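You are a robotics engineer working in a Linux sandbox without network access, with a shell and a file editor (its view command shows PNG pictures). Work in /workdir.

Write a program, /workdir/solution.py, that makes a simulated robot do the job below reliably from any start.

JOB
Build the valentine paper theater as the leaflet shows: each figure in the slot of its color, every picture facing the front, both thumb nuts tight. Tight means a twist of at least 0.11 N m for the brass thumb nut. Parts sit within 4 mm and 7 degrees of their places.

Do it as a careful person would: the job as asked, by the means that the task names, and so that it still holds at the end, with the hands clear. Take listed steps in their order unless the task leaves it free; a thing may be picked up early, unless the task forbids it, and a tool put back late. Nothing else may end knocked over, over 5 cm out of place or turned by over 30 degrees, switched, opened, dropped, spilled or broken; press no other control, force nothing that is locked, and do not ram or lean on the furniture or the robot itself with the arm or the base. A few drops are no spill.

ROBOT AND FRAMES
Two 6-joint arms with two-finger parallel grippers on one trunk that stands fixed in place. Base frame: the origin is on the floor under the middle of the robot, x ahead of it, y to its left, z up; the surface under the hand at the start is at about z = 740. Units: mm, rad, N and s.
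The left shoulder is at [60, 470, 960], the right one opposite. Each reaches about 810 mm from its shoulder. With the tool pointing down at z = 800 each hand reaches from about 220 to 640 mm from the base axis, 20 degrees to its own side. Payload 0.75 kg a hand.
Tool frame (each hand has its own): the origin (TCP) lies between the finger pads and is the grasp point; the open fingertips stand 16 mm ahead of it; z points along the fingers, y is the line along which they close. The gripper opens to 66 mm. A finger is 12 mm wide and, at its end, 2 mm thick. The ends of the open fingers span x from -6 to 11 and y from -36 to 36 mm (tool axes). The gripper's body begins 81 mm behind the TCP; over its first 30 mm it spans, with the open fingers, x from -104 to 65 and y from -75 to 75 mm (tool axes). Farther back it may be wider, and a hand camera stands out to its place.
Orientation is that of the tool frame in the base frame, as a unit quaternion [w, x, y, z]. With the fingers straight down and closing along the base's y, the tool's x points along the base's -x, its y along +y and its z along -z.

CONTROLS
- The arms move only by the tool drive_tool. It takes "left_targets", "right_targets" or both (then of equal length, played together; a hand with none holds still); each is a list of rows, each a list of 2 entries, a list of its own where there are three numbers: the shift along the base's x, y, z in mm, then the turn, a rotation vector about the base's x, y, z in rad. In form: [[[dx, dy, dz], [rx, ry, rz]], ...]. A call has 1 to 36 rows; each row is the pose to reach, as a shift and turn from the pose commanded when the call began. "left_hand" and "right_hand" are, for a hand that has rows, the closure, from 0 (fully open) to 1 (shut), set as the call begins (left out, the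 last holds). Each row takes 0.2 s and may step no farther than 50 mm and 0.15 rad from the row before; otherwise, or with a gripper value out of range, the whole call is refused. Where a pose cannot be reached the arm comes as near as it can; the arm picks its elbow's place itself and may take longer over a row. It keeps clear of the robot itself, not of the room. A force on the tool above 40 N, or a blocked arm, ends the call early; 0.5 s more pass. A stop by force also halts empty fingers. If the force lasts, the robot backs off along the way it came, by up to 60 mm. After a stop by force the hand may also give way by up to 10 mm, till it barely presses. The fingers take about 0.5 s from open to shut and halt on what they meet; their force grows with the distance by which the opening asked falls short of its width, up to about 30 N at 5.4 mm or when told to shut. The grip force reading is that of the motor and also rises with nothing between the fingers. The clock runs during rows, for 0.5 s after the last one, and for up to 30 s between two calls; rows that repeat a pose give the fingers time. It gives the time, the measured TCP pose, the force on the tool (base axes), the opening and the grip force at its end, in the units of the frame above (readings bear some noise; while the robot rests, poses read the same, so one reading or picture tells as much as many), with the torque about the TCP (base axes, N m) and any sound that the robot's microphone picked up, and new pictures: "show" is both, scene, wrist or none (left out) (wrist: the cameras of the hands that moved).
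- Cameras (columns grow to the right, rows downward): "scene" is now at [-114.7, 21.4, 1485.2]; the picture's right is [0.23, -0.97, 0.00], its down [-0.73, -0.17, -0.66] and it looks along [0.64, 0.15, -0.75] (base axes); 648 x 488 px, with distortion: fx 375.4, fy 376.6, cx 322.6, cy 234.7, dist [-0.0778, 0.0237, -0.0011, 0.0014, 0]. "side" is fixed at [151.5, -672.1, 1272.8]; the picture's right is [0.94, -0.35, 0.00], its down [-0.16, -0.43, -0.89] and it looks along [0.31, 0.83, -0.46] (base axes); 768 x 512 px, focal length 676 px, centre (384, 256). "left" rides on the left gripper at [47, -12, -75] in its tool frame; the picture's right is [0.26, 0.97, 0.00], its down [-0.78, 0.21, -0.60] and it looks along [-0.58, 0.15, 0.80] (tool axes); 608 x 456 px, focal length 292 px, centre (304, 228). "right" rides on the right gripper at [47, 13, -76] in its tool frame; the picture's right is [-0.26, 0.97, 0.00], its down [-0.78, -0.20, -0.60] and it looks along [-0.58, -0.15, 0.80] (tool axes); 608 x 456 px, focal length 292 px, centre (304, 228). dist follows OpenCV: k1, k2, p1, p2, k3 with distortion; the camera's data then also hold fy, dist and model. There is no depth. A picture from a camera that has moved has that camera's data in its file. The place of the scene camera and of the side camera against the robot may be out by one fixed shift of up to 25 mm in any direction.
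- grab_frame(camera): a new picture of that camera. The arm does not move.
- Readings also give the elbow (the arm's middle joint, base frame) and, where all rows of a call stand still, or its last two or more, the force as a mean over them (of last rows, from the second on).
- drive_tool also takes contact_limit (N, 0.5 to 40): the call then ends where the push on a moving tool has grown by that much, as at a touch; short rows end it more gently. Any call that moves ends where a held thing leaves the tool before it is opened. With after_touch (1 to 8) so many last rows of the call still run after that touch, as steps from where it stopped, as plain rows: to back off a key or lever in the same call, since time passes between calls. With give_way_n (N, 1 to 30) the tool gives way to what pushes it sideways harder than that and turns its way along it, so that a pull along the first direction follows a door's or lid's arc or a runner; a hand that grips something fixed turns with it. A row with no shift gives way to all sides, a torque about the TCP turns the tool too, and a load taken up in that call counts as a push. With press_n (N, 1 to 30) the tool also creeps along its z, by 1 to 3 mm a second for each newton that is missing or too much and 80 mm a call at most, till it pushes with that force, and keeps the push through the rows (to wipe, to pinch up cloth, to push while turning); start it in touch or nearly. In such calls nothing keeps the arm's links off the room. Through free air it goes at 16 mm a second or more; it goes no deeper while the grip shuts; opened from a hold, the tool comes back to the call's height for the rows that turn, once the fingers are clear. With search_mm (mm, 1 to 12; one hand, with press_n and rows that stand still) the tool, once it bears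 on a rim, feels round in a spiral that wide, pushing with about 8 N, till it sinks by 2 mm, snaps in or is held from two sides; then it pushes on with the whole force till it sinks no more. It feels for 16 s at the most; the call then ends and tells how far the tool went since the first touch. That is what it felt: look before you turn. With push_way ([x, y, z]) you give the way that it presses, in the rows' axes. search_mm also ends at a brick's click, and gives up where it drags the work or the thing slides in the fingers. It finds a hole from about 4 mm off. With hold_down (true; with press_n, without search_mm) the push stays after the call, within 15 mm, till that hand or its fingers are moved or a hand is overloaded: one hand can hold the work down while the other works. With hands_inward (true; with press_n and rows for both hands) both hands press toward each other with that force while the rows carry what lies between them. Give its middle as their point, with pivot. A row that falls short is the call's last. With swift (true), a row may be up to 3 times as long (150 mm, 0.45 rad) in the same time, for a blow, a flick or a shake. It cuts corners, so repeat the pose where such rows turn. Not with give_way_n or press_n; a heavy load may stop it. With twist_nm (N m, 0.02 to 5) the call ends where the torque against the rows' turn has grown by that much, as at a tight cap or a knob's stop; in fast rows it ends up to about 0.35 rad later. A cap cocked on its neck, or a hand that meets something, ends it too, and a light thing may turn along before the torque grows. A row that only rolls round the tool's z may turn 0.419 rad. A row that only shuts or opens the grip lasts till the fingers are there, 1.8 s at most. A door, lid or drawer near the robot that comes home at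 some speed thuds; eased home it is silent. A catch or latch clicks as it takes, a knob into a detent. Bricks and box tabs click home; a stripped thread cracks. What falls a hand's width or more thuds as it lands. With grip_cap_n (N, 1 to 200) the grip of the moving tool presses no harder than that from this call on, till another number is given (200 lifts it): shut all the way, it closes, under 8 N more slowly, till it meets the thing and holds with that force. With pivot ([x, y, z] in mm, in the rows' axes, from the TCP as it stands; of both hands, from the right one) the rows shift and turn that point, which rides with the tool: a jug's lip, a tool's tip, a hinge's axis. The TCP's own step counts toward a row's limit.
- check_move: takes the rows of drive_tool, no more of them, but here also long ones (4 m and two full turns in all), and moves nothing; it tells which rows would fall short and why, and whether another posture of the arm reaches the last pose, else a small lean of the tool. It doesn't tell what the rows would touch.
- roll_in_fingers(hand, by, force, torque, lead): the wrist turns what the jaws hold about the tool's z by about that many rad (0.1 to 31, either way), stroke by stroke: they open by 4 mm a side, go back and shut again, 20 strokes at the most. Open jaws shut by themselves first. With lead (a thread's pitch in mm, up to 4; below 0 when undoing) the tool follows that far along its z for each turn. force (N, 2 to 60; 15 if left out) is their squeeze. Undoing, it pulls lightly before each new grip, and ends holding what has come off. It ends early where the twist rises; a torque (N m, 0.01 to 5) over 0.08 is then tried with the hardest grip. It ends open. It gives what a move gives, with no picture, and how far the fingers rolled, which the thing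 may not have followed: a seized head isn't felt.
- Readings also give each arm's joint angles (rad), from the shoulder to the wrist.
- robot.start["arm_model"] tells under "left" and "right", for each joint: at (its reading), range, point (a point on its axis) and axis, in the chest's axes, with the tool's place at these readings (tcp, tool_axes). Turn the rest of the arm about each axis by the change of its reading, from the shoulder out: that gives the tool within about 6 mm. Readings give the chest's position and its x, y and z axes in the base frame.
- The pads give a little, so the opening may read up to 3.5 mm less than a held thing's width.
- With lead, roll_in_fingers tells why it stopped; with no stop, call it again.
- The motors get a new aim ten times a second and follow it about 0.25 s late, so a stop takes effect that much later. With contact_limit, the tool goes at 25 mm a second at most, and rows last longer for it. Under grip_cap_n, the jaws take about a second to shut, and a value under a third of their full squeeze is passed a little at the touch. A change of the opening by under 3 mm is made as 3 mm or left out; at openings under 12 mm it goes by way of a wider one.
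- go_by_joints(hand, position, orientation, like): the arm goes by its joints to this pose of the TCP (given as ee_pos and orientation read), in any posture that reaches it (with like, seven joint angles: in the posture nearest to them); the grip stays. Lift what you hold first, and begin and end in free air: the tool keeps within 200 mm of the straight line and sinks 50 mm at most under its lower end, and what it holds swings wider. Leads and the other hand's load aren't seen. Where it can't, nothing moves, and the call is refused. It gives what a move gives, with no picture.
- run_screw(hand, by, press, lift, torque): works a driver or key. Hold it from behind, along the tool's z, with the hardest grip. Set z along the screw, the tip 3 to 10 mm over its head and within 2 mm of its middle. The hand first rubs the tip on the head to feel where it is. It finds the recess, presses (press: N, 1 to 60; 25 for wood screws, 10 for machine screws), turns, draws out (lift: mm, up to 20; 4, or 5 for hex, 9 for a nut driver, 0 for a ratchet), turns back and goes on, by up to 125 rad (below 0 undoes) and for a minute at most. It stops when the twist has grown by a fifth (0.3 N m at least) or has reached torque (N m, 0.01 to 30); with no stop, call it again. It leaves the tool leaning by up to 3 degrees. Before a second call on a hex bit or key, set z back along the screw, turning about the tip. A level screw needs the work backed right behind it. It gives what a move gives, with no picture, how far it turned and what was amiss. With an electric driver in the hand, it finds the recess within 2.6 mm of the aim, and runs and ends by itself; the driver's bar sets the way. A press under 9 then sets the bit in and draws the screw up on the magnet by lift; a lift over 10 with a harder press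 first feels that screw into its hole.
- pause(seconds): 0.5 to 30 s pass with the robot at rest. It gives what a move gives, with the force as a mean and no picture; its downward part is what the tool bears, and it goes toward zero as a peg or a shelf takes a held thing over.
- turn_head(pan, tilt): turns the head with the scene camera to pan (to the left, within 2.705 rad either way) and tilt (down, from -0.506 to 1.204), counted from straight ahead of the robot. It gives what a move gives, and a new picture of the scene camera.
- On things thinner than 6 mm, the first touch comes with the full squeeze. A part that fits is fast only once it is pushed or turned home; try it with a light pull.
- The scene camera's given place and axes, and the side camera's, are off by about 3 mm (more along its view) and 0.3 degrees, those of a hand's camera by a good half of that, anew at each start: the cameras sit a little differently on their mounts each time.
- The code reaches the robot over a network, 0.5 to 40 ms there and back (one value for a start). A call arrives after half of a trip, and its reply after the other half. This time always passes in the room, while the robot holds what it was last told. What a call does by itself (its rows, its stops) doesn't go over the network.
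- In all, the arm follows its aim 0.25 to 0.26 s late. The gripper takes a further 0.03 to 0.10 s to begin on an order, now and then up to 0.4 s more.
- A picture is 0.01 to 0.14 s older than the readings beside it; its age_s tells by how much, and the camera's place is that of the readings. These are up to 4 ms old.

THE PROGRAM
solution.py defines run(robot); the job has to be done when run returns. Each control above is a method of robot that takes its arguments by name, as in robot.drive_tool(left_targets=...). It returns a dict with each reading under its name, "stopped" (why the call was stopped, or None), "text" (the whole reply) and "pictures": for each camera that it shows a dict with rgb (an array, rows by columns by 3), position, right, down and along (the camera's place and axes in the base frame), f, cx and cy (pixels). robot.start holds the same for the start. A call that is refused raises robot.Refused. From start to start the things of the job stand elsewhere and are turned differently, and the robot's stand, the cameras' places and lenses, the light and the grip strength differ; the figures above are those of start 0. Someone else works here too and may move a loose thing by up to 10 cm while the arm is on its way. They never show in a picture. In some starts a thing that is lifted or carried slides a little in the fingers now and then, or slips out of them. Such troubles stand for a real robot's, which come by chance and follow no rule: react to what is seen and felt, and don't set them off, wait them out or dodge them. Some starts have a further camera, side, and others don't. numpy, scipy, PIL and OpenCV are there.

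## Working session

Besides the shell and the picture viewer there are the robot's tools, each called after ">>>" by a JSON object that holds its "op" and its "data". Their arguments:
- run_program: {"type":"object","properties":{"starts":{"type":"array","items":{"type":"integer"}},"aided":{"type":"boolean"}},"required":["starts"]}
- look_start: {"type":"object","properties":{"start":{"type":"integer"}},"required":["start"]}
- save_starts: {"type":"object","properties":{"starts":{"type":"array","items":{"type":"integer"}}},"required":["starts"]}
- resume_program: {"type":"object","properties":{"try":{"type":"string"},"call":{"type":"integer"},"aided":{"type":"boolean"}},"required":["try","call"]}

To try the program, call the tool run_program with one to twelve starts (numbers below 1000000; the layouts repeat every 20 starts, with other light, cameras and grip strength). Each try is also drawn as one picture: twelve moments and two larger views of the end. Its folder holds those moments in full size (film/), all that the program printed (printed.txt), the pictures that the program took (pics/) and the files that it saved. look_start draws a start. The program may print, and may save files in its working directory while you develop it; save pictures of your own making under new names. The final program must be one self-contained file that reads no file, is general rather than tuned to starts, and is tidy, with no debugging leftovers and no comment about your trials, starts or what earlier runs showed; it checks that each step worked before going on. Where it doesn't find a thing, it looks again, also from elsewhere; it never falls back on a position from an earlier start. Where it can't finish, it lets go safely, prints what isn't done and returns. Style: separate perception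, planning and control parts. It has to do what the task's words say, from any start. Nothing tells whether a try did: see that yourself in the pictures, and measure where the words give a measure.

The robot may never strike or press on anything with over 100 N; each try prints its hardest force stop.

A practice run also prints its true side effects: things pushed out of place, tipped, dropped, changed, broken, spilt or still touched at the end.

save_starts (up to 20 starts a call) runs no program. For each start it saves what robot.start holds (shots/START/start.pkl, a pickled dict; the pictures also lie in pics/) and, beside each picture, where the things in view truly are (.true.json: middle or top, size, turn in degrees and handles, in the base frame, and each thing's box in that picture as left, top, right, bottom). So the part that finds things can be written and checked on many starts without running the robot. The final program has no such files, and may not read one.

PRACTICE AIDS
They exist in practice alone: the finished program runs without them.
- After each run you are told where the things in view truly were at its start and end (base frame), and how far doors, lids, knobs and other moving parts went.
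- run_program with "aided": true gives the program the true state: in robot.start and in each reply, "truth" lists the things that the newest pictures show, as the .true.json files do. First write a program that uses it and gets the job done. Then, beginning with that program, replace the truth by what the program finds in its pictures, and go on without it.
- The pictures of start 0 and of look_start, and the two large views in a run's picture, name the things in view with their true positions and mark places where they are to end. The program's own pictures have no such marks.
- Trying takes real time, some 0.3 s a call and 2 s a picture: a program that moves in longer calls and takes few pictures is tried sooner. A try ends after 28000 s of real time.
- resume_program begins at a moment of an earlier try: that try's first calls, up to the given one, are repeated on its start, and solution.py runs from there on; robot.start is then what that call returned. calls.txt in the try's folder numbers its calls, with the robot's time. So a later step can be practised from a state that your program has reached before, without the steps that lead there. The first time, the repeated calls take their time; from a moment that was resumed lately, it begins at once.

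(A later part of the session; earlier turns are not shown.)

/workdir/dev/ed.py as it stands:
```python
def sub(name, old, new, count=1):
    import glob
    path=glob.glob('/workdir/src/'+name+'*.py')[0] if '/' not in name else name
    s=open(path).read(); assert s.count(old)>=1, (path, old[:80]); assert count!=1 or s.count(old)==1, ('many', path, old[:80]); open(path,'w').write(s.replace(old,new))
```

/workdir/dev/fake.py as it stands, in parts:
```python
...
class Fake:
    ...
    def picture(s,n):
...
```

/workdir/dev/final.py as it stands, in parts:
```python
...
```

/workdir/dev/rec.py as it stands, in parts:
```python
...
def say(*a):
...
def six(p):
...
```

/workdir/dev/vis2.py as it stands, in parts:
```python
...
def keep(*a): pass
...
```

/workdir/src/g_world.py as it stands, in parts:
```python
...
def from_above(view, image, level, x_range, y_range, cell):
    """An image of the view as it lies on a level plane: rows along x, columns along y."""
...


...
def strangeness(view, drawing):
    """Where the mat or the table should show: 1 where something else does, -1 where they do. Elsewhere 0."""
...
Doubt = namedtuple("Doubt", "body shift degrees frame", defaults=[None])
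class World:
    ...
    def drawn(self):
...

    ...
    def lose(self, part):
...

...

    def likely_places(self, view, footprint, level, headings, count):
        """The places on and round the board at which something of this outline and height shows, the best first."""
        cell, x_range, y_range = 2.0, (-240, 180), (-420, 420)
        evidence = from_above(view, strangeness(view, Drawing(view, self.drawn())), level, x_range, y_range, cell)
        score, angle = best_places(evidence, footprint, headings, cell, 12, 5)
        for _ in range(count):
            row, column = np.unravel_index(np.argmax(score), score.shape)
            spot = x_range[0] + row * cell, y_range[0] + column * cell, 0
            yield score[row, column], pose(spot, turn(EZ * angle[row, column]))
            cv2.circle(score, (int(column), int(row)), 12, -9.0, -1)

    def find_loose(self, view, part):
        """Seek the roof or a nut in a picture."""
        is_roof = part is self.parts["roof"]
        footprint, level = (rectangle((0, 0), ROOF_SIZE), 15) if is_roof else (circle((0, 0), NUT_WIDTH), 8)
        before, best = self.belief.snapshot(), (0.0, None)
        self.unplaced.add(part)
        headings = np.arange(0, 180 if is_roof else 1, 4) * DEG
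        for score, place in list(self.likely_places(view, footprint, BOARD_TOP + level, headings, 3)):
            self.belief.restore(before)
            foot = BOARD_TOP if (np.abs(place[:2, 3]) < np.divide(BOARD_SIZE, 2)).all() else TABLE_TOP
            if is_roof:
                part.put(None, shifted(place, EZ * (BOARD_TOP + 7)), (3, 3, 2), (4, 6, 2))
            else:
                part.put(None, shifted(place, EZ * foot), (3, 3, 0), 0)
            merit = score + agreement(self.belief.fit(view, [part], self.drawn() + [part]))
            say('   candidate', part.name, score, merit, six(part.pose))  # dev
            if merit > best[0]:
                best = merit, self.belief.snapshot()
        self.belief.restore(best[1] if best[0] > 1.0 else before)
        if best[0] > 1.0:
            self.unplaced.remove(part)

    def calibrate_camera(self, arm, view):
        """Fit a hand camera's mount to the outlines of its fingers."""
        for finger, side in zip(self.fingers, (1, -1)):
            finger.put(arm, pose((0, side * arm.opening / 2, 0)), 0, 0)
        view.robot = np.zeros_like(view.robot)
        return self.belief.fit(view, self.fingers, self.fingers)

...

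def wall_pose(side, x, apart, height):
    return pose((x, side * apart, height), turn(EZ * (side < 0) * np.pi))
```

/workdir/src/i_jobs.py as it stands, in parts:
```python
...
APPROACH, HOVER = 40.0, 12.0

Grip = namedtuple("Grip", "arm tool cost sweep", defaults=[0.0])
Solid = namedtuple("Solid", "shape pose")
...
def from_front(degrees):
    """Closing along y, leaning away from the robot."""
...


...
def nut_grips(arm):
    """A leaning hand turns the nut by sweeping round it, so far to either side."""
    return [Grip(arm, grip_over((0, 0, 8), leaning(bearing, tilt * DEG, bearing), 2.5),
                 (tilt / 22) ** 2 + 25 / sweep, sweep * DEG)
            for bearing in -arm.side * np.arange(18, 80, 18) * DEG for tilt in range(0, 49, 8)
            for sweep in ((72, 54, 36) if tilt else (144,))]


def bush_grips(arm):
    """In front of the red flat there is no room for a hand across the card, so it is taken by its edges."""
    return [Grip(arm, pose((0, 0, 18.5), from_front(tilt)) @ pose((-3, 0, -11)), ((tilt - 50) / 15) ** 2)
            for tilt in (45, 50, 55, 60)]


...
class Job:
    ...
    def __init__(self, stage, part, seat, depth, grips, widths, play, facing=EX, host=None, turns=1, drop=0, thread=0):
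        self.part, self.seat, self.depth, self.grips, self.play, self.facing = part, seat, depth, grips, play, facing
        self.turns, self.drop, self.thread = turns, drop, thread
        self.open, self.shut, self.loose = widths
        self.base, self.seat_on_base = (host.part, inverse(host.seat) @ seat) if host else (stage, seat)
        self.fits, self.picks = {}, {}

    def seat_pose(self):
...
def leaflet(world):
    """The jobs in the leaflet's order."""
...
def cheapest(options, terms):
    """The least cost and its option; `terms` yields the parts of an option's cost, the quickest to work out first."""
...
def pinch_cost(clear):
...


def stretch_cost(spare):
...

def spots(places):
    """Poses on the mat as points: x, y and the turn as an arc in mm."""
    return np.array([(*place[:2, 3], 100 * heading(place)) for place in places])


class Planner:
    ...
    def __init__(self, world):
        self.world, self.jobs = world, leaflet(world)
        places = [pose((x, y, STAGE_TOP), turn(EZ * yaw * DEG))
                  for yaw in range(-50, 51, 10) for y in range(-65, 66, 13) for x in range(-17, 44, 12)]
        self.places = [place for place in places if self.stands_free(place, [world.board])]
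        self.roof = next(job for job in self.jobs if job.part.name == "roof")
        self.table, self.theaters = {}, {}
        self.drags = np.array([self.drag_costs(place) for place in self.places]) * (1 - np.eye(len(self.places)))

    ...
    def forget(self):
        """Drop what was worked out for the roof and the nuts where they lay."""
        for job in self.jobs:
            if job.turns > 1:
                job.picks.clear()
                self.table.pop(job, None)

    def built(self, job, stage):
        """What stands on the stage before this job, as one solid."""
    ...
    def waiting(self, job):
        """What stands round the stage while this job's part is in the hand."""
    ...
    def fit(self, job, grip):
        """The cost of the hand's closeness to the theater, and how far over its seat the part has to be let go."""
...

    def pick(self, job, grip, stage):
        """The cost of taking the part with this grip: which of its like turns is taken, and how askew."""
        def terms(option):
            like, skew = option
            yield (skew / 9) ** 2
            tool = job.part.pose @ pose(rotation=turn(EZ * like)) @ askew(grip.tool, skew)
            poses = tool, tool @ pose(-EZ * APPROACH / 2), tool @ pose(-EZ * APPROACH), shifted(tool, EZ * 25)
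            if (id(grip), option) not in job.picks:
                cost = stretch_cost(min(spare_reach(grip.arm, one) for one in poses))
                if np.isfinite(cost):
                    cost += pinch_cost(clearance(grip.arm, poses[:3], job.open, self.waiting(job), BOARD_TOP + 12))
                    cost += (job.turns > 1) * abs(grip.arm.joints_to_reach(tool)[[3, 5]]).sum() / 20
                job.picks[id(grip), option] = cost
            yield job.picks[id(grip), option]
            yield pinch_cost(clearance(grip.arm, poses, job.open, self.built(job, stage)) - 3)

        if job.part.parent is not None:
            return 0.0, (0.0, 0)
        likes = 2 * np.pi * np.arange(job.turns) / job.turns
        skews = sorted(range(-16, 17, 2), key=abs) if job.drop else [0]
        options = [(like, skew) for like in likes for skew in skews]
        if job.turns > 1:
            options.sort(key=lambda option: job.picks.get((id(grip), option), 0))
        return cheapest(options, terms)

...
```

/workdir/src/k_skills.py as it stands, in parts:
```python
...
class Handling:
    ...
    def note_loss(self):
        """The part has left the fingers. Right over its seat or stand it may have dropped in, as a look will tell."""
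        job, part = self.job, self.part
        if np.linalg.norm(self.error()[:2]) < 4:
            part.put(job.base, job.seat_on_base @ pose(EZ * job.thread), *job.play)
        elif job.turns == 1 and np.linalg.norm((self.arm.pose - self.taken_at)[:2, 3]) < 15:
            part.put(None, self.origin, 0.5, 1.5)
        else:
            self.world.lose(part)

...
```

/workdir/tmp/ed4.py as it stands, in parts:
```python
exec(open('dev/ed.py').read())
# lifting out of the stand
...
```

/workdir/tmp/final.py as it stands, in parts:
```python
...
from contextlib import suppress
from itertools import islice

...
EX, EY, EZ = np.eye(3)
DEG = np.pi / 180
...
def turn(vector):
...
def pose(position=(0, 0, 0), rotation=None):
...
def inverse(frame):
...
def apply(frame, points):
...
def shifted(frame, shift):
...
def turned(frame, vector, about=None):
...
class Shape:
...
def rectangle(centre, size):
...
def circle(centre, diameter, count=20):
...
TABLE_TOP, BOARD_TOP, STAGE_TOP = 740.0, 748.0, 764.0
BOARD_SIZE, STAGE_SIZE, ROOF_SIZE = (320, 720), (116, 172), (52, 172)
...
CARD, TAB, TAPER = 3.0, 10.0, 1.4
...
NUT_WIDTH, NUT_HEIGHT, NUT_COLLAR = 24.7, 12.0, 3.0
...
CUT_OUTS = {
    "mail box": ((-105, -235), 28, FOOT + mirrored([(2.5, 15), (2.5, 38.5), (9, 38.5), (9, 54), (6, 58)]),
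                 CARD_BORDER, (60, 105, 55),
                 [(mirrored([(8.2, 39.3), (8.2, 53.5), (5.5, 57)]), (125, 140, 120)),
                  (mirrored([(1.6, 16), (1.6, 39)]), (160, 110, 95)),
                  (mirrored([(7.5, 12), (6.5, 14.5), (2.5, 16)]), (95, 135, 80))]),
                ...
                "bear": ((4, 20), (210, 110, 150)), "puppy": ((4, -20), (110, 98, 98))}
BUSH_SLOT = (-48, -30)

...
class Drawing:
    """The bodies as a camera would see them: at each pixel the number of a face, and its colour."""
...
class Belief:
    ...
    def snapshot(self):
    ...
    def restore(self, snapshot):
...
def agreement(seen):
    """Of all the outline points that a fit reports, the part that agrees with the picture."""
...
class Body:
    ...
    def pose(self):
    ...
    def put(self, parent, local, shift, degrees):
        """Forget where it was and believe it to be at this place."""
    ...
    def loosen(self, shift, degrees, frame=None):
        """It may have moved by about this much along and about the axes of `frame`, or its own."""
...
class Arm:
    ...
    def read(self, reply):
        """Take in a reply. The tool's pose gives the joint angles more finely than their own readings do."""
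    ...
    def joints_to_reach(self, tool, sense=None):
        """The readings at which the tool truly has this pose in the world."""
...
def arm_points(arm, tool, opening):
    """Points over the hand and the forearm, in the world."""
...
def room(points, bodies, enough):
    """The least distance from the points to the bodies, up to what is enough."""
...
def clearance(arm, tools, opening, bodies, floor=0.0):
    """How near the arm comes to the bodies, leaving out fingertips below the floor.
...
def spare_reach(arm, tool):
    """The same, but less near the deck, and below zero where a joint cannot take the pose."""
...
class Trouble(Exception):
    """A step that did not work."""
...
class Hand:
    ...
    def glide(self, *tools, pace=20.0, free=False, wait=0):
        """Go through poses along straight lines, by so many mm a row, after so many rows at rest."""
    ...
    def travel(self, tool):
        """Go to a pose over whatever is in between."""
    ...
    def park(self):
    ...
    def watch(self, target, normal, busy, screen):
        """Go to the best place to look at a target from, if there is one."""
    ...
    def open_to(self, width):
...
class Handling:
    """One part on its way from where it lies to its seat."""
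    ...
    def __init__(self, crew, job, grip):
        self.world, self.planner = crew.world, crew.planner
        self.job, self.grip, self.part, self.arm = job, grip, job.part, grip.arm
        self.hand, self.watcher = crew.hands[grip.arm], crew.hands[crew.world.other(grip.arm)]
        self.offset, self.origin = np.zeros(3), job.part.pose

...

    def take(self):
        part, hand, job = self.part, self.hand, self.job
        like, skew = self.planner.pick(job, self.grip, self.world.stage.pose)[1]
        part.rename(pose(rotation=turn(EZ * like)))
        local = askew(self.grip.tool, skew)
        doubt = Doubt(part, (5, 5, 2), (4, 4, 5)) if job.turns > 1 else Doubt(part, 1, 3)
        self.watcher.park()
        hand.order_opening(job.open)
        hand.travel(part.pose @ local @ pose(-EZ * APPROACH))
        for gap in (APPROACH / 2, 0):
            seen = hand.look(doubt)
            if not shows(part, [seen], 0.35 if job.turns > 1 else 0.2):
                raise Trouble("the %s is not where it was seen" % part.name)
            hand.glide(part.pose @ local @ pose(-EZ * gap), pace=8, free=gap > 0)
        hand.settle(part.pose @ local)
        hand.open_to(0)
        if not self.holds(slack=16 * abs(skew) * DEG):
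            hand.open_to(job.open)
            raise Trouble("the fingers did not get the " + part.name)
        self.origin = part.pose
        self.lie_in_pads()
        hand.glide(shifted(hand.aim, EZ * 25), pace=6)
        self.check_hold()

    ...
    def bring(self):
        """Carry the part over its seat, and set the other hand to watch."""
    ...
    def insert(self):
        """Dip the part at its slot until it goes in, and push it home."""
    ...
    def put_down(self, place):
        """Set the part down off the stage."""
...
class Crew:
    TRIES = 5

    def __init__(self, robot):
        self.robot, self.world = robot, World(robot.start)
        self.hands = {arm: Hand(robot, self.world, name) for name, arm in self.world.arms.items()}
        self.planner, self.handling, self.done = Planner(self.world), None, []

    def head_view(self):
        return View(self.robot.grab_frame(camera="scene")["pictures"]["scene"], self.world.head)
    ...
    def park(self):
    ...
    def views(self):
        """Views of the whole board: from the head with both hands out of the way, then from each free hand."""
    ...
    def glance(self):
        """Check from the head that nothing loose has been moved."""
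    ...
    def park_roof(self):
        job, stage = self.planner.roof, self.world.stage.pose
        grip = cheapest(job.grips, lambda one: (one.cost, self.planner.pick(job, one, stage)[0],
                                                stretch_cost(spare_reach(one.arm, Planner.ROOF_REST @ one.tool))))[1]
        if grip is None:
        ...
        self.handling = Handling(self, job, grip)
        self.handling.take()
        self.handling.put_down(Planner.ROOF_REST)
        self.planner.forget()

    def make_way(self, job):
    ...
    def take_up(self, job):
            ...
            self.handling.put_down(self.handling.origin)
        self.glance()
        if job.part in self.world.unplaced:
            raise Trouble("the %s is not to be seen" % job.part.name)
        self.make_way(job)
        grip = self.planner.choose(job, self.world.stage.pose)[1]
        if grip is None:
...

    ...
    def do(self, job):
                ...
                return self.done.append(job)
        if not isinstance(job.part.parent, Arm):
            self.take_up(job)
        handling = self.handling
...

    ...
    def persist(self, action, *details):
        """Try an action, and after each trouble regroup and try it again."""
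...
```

```bash
cd /workdir; cat > tmp/ed5.py <<'E'
exec(open('dev/ed.py').read())
sub('i_','(tilt / 22) ** 2 + 25 / sweep','(tilt / 22) ** 2 + (tilt / 32) ** 6 + 25 / sweep')
# ---- finding
s=open('src/g_world.py').read(); i=s.index('    def find_loose('); j=s.index('    def calibrate_camera')
open('src/g_world.py','w').write(s[:i]+'''    def try_guesses(self, view, part, guesses):
        """Fit a lost part from each guess (a score, a pose and how far that may be off), and keep the best good fit."""
        before, best = self.belief.snapshot(), (1.0, None)
        for score, place, *spreads in guesses:
            self.belief.restore(before)
            part.put(None, place, 0, 0)
            part.loosen(*spreads)
            merit = score + agreement(self.belief.fit(view, [part], self.drawn() + [part]))
            say('   candidate', part.name, score, merit, six(part.pose))  # dev
            if merit > best[0]:
                best = merit, self.belief.snapshot()
        self.belief.restore(best[1] or before)
        if best[1]:
            self.unplaced.remove(part)

    def find_loose(self, view, part):
        """Seek the roof or a nut in a picture."""
        if part.name == "roof":
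            places = self.likely_places(view, rectangle((0, 0), ROOF_SIZE), 15, np.arange(0, 180, 4) * DEG)
            guesses = [(score, shifted(place, EZ * (BOARD_TOP + 7 - place[2, 3])), (3, 3, 2), (4, 6, 2))
                       for score, place in places]
        else:
            places = self.likely_places(view, circle((0, 0), NUT_WIDTH), 8, [0.0])
            guesses = [(score, place, (3, 3, 0), 0) for score, place in places]
        self.try_guesses(view, part, guesses)

    def find_fallen(self, view, part, stand):
        """Seek the bush in a picture: lying on either face, or back in its stand."""
        footprint = np.array(CUT_OUTS[part.name][2])[:, ::-1] - (BUSH_MIDDLE, 0)
        places = list(self.likely_places(view, footprint, 4, np.arange(0, 180, 10) * DEG))
        guesses = [(score, turned(place, EZ * angle) @ lying(back), (3, 3, 3), (9, 9, 7), place)
                   for score, place in places if score > 0.25 for angle in (0, np.pi) for back in (False, True)]
        self.try_guesses(view, part, guesses + [(0.55, stand, 0.5, 2)])
        keep(view, self.drawn())  # dev

'''+s[j:])
sub('g_','''    def likely_places(self, view, footprint, level, headings, count):
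        """The places on and round the board at which something of this outline and height shows, the best first."""
        cell, x_range, y_range = 2.0, (-240, 180), (-420, 420)
        evidence = from_above(view, strangeness(view, Drawing(view, self.drawn())), level, x_range, y_range, cell)
''','''    def likely_places(self, view, footprint, height, headings, count=3):
        """The places on and round the board at which something of this outline and height shows, the best first."""
        cell, x_range, y_range = 2.0, (-240, 180), (-420, 420)
        strange = strangeness(view, Drawing(view, self.drawn()))
        evidence = from_above(view, strange, BOARD_TOP + height, x_range, y_range, cell)
''')
sub('g_','''            spot = x_range[0] + row * cell, y_range[0] + column * cell, 0
            yield score[row, column], pose(spot, turn(EZ * angle[row, column]))
''','''            spot = x_range[0] + row * cell, y_range[0] + column * cell
            ground = BOARD_TOP if (np.abs(spot) < np.divide(BOARD_SIZE, 2)).all() else TABLE_TOP
            yield score[row, column], pose((*spot, ground), turn(EZ * angle[row, column]))
''')
sub('g_','''def wall_pose(''','''def lying(back):
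    """The bush as it lies round the origin with its foot toward -x, and its back or its picture up."""
    return pose((-BUSH_MIDDLE, 0, CARD / 2), turn(EY * np.pi / 2) @ turn(EZ * np.pi * back))


def wall_pose(''')
sub('c_','BUSH_SLOT = (-48, -30)','BUSH_SLOT, BUSH_MIDDLE = (-48, -30), 15.4')
# ---- planning
sub('i_','Grip = namedtuple("Grip", "arm tool cost sweep", defaults=[0.0])','Grip = namedtuple("Grip", "arm tool cost sweep lying", defaults=[0.0, False])')
sub('i_','''def bush_grips(arm):
    """In front of the red flat there is no room for a hand across the card, so it is taken by its edges."""
    return [Grip(arm, pose((0, 0, 18.5), from_front(tilt)) @ pose((-3, 0, -11)), ((tilt - 50) / 15) ** 2)
            for tilt in (45, 50, 55, 60)]
''','''def lying_grip(arm, lean, back=False, rolled=False):
    """By the edges of the bush where it has fallen, the fingertips on the ground and leaning toward its foot."""
    rotation = from_front(90 - lean) @ turn(EZ * np.pi * rolled)
    tip = np.linspace((-1.5, 0, 16.7), (8.6, 0, 16.7), 11) @ rotation.T
    deepest = tip[:, 0].max()
    tool = pose((CARD - deepest, 0, BUSH_MIDDLE - tip[tip[:, 0] > deepest - 1.5, 2].mean()), rotation)
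    return Grip(arm, turned(tool, EZ * np.pi * back, (0, 0, 0)), (lean / 45) ** 2, lying=True)


def bush_grips(arm):
    """In front of the red flat there is no room for a hand across the card, so it is taken by its edges."""
    return [Grip(arm, pose((0, 0, 18.5), from_front(tilt)) @ pose((-3, 0, -11)), ((tilt - 50) / 15) ** 2)
            for tilt in (45, 50, 55, 60)] + [lying_grip(arm, lean) for lean in (28, 34)]
''')
sub('i_','''        self.fits, self.picks = {}, {}
''','''        self.stand, self.may_lie = part.pose, any(grip.lying for grip in grips)
        self.fits, self.picks = {}, {}

    def lies(self):
        return self.may_lie and self.part.pose[2, 2] < 0.9
''')
sub('i_','''def spots(places):''','''def approach_poses(tool):
    """The poses of a hand that takes a part: at it, on the way in, and lifted."""
    return tool, tool @ pose(-EZ * APPROACH / 2), tool @ pose(-EZ * APPROACH), shifted(tool, EZ * 25)


def spots(places):''')
sub('i_','''        self.table, self.theaters = {}, {}
''','''        self.table, self.theaters, self.stands = {}, {}, Solid(Shape(), world.board.pose)
        self.stands.shape.boxes = world.board.shape.boxes[1:]
''')
sub('i_','''        """Drop what was worked out for the roof and the nuts where they lay."""
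        for job in self.jobs:
            if job.turns > 1:
''','''        """Drop what was worked out for loose parts where they lay."""
        for job in self.jobs:
            if job.turns > 1 or job.may_lie:
''')
sub('i_','''    def pick(self, job, grip, stage):''','''    def access_cost(self, job, grip, tool):
        """The cost of taking or leaving a part with the hand at this pose, whatever the stage's place."""
        poses = approach_poses(tool)
        cost = stretch_cost(min(spare_reach(grip.arm, one) for one in poses))
        if np.isfinite(cost):
            cost += pinch_cost(clearance(grip.arm, poses[:3], job.open, self.waiting(job), BOARD_TOP + 12))
        if np.isfinite(cost) and grip.lying:
            cost += pinch_cost(clearance(grip.arm, poses[:2], job.open, [self.stands]))
        return cost

    def theater_cost(self, job, grip, tool, stage):
        """What the theater at this pose adds to that."""
        return pinch_cost(clearance(grip.arm, approach_poses(tool), job.open, self.built(job, stage)) - 3)

    def pick(self, job, grip, stage):''')
s=open('src/i_jobs.py').read(); i=s.index('            poses = tool, tool @ pose(-EZ * APPROACH / 2)'); j=s.index('        likes = 2 * np.pi')
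open('src/i_jobs.py','w').write(s[:i]+'''            if (id(grip), option) not in job.picks:
                rolls = abs(grip.arm.joints_to_reach(tool)[[3, 5]]).sum()
                job.picks[id(grip), option] = self.access_cost(job, grip, tool) + (job.turns > 1) * rolls / 20
            yield job.picks[id(grip), option]
            yield self.theater_cost(job, grip, tool, stage)

        if job.part.parent is not None:
            return 0.0, (0.0, 0)
        if grip.lying != job.lies():
            return np.inf, None
'''+s[j:].rstrip('\n')+'''


class Rescue:
    """Plans the moves by which the fallen bush comes to lie picture up, and so that it can be taken to its slot."""

    def __init__(self, planner, job):
        self.planner, self.job, self.stage = planner, job, planner.world.stage.pose
        self.arms, self.back = list(planner.world.arms.values()), job.part.pose[2, 0] > 0
        around = [planner.stands, planner.world.stage] + planner.waiting(job)[2:]
        free = [spot for spot in product(range(-125, 0, 20), range(-300, 301, 20), [BOARD_TOP])
                if room(np.array([spot]), around, 50) > 40]
        free.sort(key=lambda spot: np.linalg.norm(spot - job.part.pose[:3, 3]))
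        self.frames = [pose(spot, turn(EZ * yaw * DEG)) for spot in free[::2][:14] for yaw in range(0, 360, 30)]

    def cost(self, grip, place):
        tool = place @ grip.tool
        cost = self.planner.access_cost(self.job, grip, tool)
        return cost + self.planner.theater_cost(self.job, grip, tool, self.stage) if np.isfinite(cost) else cost

    def best_move(self, grips, places, outcome=lambda place: 0.0):
        """The cheapest grip for the bush as it lies together with a pose to let go of it at, or None."""
        taking = sorted(((grip.cost + self.cost(grip, self.job.part.pose), k) for k, grip in enumerate(grips)))
        options = [(cost, grips[k], place) for cost, k in taking[:6] if cost < 3 for place in places]

        def terms(option):
            cost, grip, place = option
            yield cost + np.linalg.norm((place - self.job.part.pose)[:3, 3] * (1, 1, 10)) / 500
            yield self.cost(grip, place)
            yield outcome(place)

        best = cheapest(options, terms)[1]
        return best and best[1:]

    def next_move(self):
        """To stand it up leaning, so that it falls on its back, or else to lay it where a leaning hand can take it."""
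        if self.back:
            leaning_grips = [lying_grip(arm, lean, True) for arm in self.arms for lean in (28, 36)]
            toppling = [frame @ pose((BUSH_MIDDLE, 0, height), turn(-EY * 13 * DEG) @ turn(EZ * np.pi))
                        for frame in self.frames for height in (3, 10, 17)]
            move = self.best_move(leaning_grips, toppling)
            if move:
                return move
        else:
            leaning_grips = [grip for grip in self.job.grips if grip.lying]
            if min(self.cost(grip, self.job.part.pose) for grip in leaning_grips) < 2:
                return None
        grips = [lying_grip(arm, lean, self.back, rolled)
                 for arm in self.arms for lean in (0, -15, 15, -30, 30) for rolled in (False, True)]
        return self.best_move(grips, [frame @ lying(self.back) for frame in self.frames],
                              lambda place: 2 * min(self.cost(grip, place) for grip in leaning_grips))
''')
sub('a_','from itertools import islice','from itertools import islice, product')
# ---- skills
sub('k_','''    def take(self):
        part, hand, job = self.part, self.hand, self.job
        like, skew = self.planner.pick(job, self.grip, self.world.stage.pose)[1]
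''','''    def take(self, like=0.0, skew=0):
        """Grip the part, in one of its like turns and so many degrees askew, and lift it clear."""
        part, hand, job = self.part, self.hand, self.job
''')
sub('k_','''        doubt = Doubt(part, (5, 5, 2), (4, 4, 5)) if job.turns > 1 else Doubt(part, 1, 3)
''','''        doubt = Doubt(part, (5, 5, 2), (4, 4, 5)) if job.turns > 1 else Doubt(part, 3 if job.lies() else 1, 3)
''')
sub('k_','''                raise Trouble("the %s is not where it was seen" % part.name)
            hand.glide(part''','''                if job.may_lie:
                    self.world.lose(part)
                raise Trouble("the %s is not where it was seen" % part.name)
            hand.glide(part''')
sub('k_','''        elif job.turns == 1 and np.linalg.norm((self.arm.pose - self.taken_at)[:2, 3]) < 15:
''','''        elif job.turns == 1 and not job.may_lie and np.linalg.norm((self.arm.pose - self.taken_at)[:2, 3]) < 15:
''')
# ---- crew
sub('l_','''        self.handling.take()
        self.handling.put_down(Planner.ROOF_REST)
        self.planner.forget()
''','''        self.handling.take(*self.planner.pick(job, grip, stage)[1])
        self.handling.put_down(Planner.ROOF_REST)
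        self.planner.forget()

    def look_for_fallen(self, job):
        """Look down, from close by, on where the bush is thought to be. Tells whether it was found."""
        part, target = job.part, apply(job.part.pose, EZ * BUSH_MIDDLE)
        hand = self.hands[self.world.arms["left" if target[1] > 0 else "right"]]
        other = self.world.other(hand.arm)
        self.hands[other].park()
        busy = arm_points(other, other.pose, 66)
        hand.watch(np.r_[target[:2], BOARD_TOP + 15], EZ, busy, busy)
        self.world.lose(part)
        self.world.find_fallen(hand.picture(), part, job.stand)
        return part not in self.world.unplaced

    def seek_fallen(self, job):
        """Seek the bush where it was let go, and then all over the board."""
        if self.look_for_fallen(job):
            return
        for view in self.views():
            self.world.find_fallen(view, job.part, job.stand)
            if job.part not in self.world.unplaced and self.look_for_fallen(job):
                return
        raise Trouble("the %s is not to be seen" % job.part.name)

    def rescue(self, job):
        """Find the bush if it has fallen, and lay it so that it can be taken to its slot."""
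        for _ in range(6):
            if job.part in self.world.unplaced:
                self.seek_fallen(job)
                self.planner.forget()
            move = job.lies() and Rescue(self.planner, job).next_move()
            say('RESCUE', six(job.part.pose), 'up', job.part.pose[2, :3], move and (move[0].arm.name, six(move[0].tool), six(move[1]), move[1][2, :3]))  # dev
            if not move:
                return
            self.handling = Handling(self, job, move[0])
            self.handling.take()
            self.handling.put_down(move[1])
            self.world.lose(job.part)
''')
sub('l_','''        self.glance()
        if job.part in self.world.unplaced:''','''        self.glance()
        if job.may_lie:
            self.rescue(job)
        if job.part in self.world.unplaced:''')
sub('l_','''            self.handling.take()

    def inspect''','''            self.handling.take(*self.planner.pick(job, grip, self.world.stage.pose)[1])

    def inspect''')
sub('l_','''        if not isinstance(job.part.parent, Arm):
''','''        if not (isinstance(job.part.parent, Arm) and any(grip is self.handling.grip for grip in job.grips)):
''')
sub('l_','TRIES = 5','TRIES = 7')
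sub('k_','''        self.world, self.planner = crew.world, crew.planner
''','''        self.world, self.planner = crew.world, crew.planner
''')
E
python3 tmp/ed5.py && python3 dev/final.py tmp/final.py; awk 'length>120' tmp/final.py
cat > dev/e_bush.py <<'E'


def experiment(robot):
    import os
    crew = Crew(robot); P = crew.planner
    job = next(j for j in P.jobs if j.may_lie); P.jobs.remove(job); P.jobs.insert(0, job)
    del P.jobs[1:]; others = [j for j in leaflet(crew.world) if not j.may_lie]; P.jobs += others; P.roof = next(j for j in others if j.part.name == 'roof')
    P.better_place = lambda job: None
    rng = np.random.default_rng(int(abs(robot.start['left_ee_pos'][0]) * 10 + robot.start['pictures']['scene']['rgb'].sum() % 1000))
    crew.persist(crew.survey)
    left = [int(os.environ.get('ROUNDS', 2))]; bring = Handling.bring

    def dropping(self):
        if left[0] <= 0 or REC.time > 260: return bring(self)
        left[0] -= 1; h = rng.uniform(15, 120); say('DROP from', h)
        self.hand.travel(shifted(job.stand, EZ * h) @ inverse(self.part.state)); self.hand.open_to(66); self.world.lose(self.part)
        raise Trouble('dropped')
    Handling.bring = dropping
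    take = Handling.take
    def limited(self, *a):
        if REC.time > 480: raise SystemError('time')
        take(self, *a)
    Handling.take = limited
    Crew.TRIES = 6
    try: crew.persist(crew.do, job); print('BUSH IN')
    except Trouble: print('GAVE UP')
    except SystemError: print('TIME')
E
grep -n "put(None,p.pose,0,0)" dev/fake.py | cut -c1-80
```

```text
used once: []
lines 2419 over 130: 0 over 120: 2 False False
            return all(self.stands_free(stage, around, min(11, 3 + min(distance(stage, start), distance(stage, end)) / 6))
        goals = [self.places[k] for k in np.argsort(moving)[:20] if moving[k] < staying and np.isfinite(self.table[job][k])]
94:                else: p.put(None,p.pose,0,0); print('  FAKE let go',p.name,si
```

```bash
cd /workdir && ls && ls runs | tail -5 && wc -l src/*.py && awk 'length>120{print FILENAME": "FNR}' src/*.py
```

```text
__pycache__
bak
dev
pics
runs
shots
solution.py
src
start0
tmp
026_start214
026_start215
026_start216
026_start217
026_start219
   103 src/a_math.py
    88 src/b_shape.py
   180 src/c_kit.py
   216 src/d_vision.py
   120 src/e_belief.py
   128 src/f_arm.py
   212 src/g_world.py
   168 src/h_plan.py
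   453 src/i_jobs.py
   165 src/j_hand.py
   367 src/k_skills.py
   260 src/l_run.py
  2460 total
src/g_world.py: 96
src/i_jobs.py: 359
src/i_jobs.py: 395
src/k_skills.py: 60
src/k_skills.py: 113
src/k_skills.py: 181
src/k_skills.py: 233
src/k_skills.py: 240
src/k_skills.py: 273
src/k_skills.py: 342
src/l_run.py: 151
src/l_run.py: 184
```

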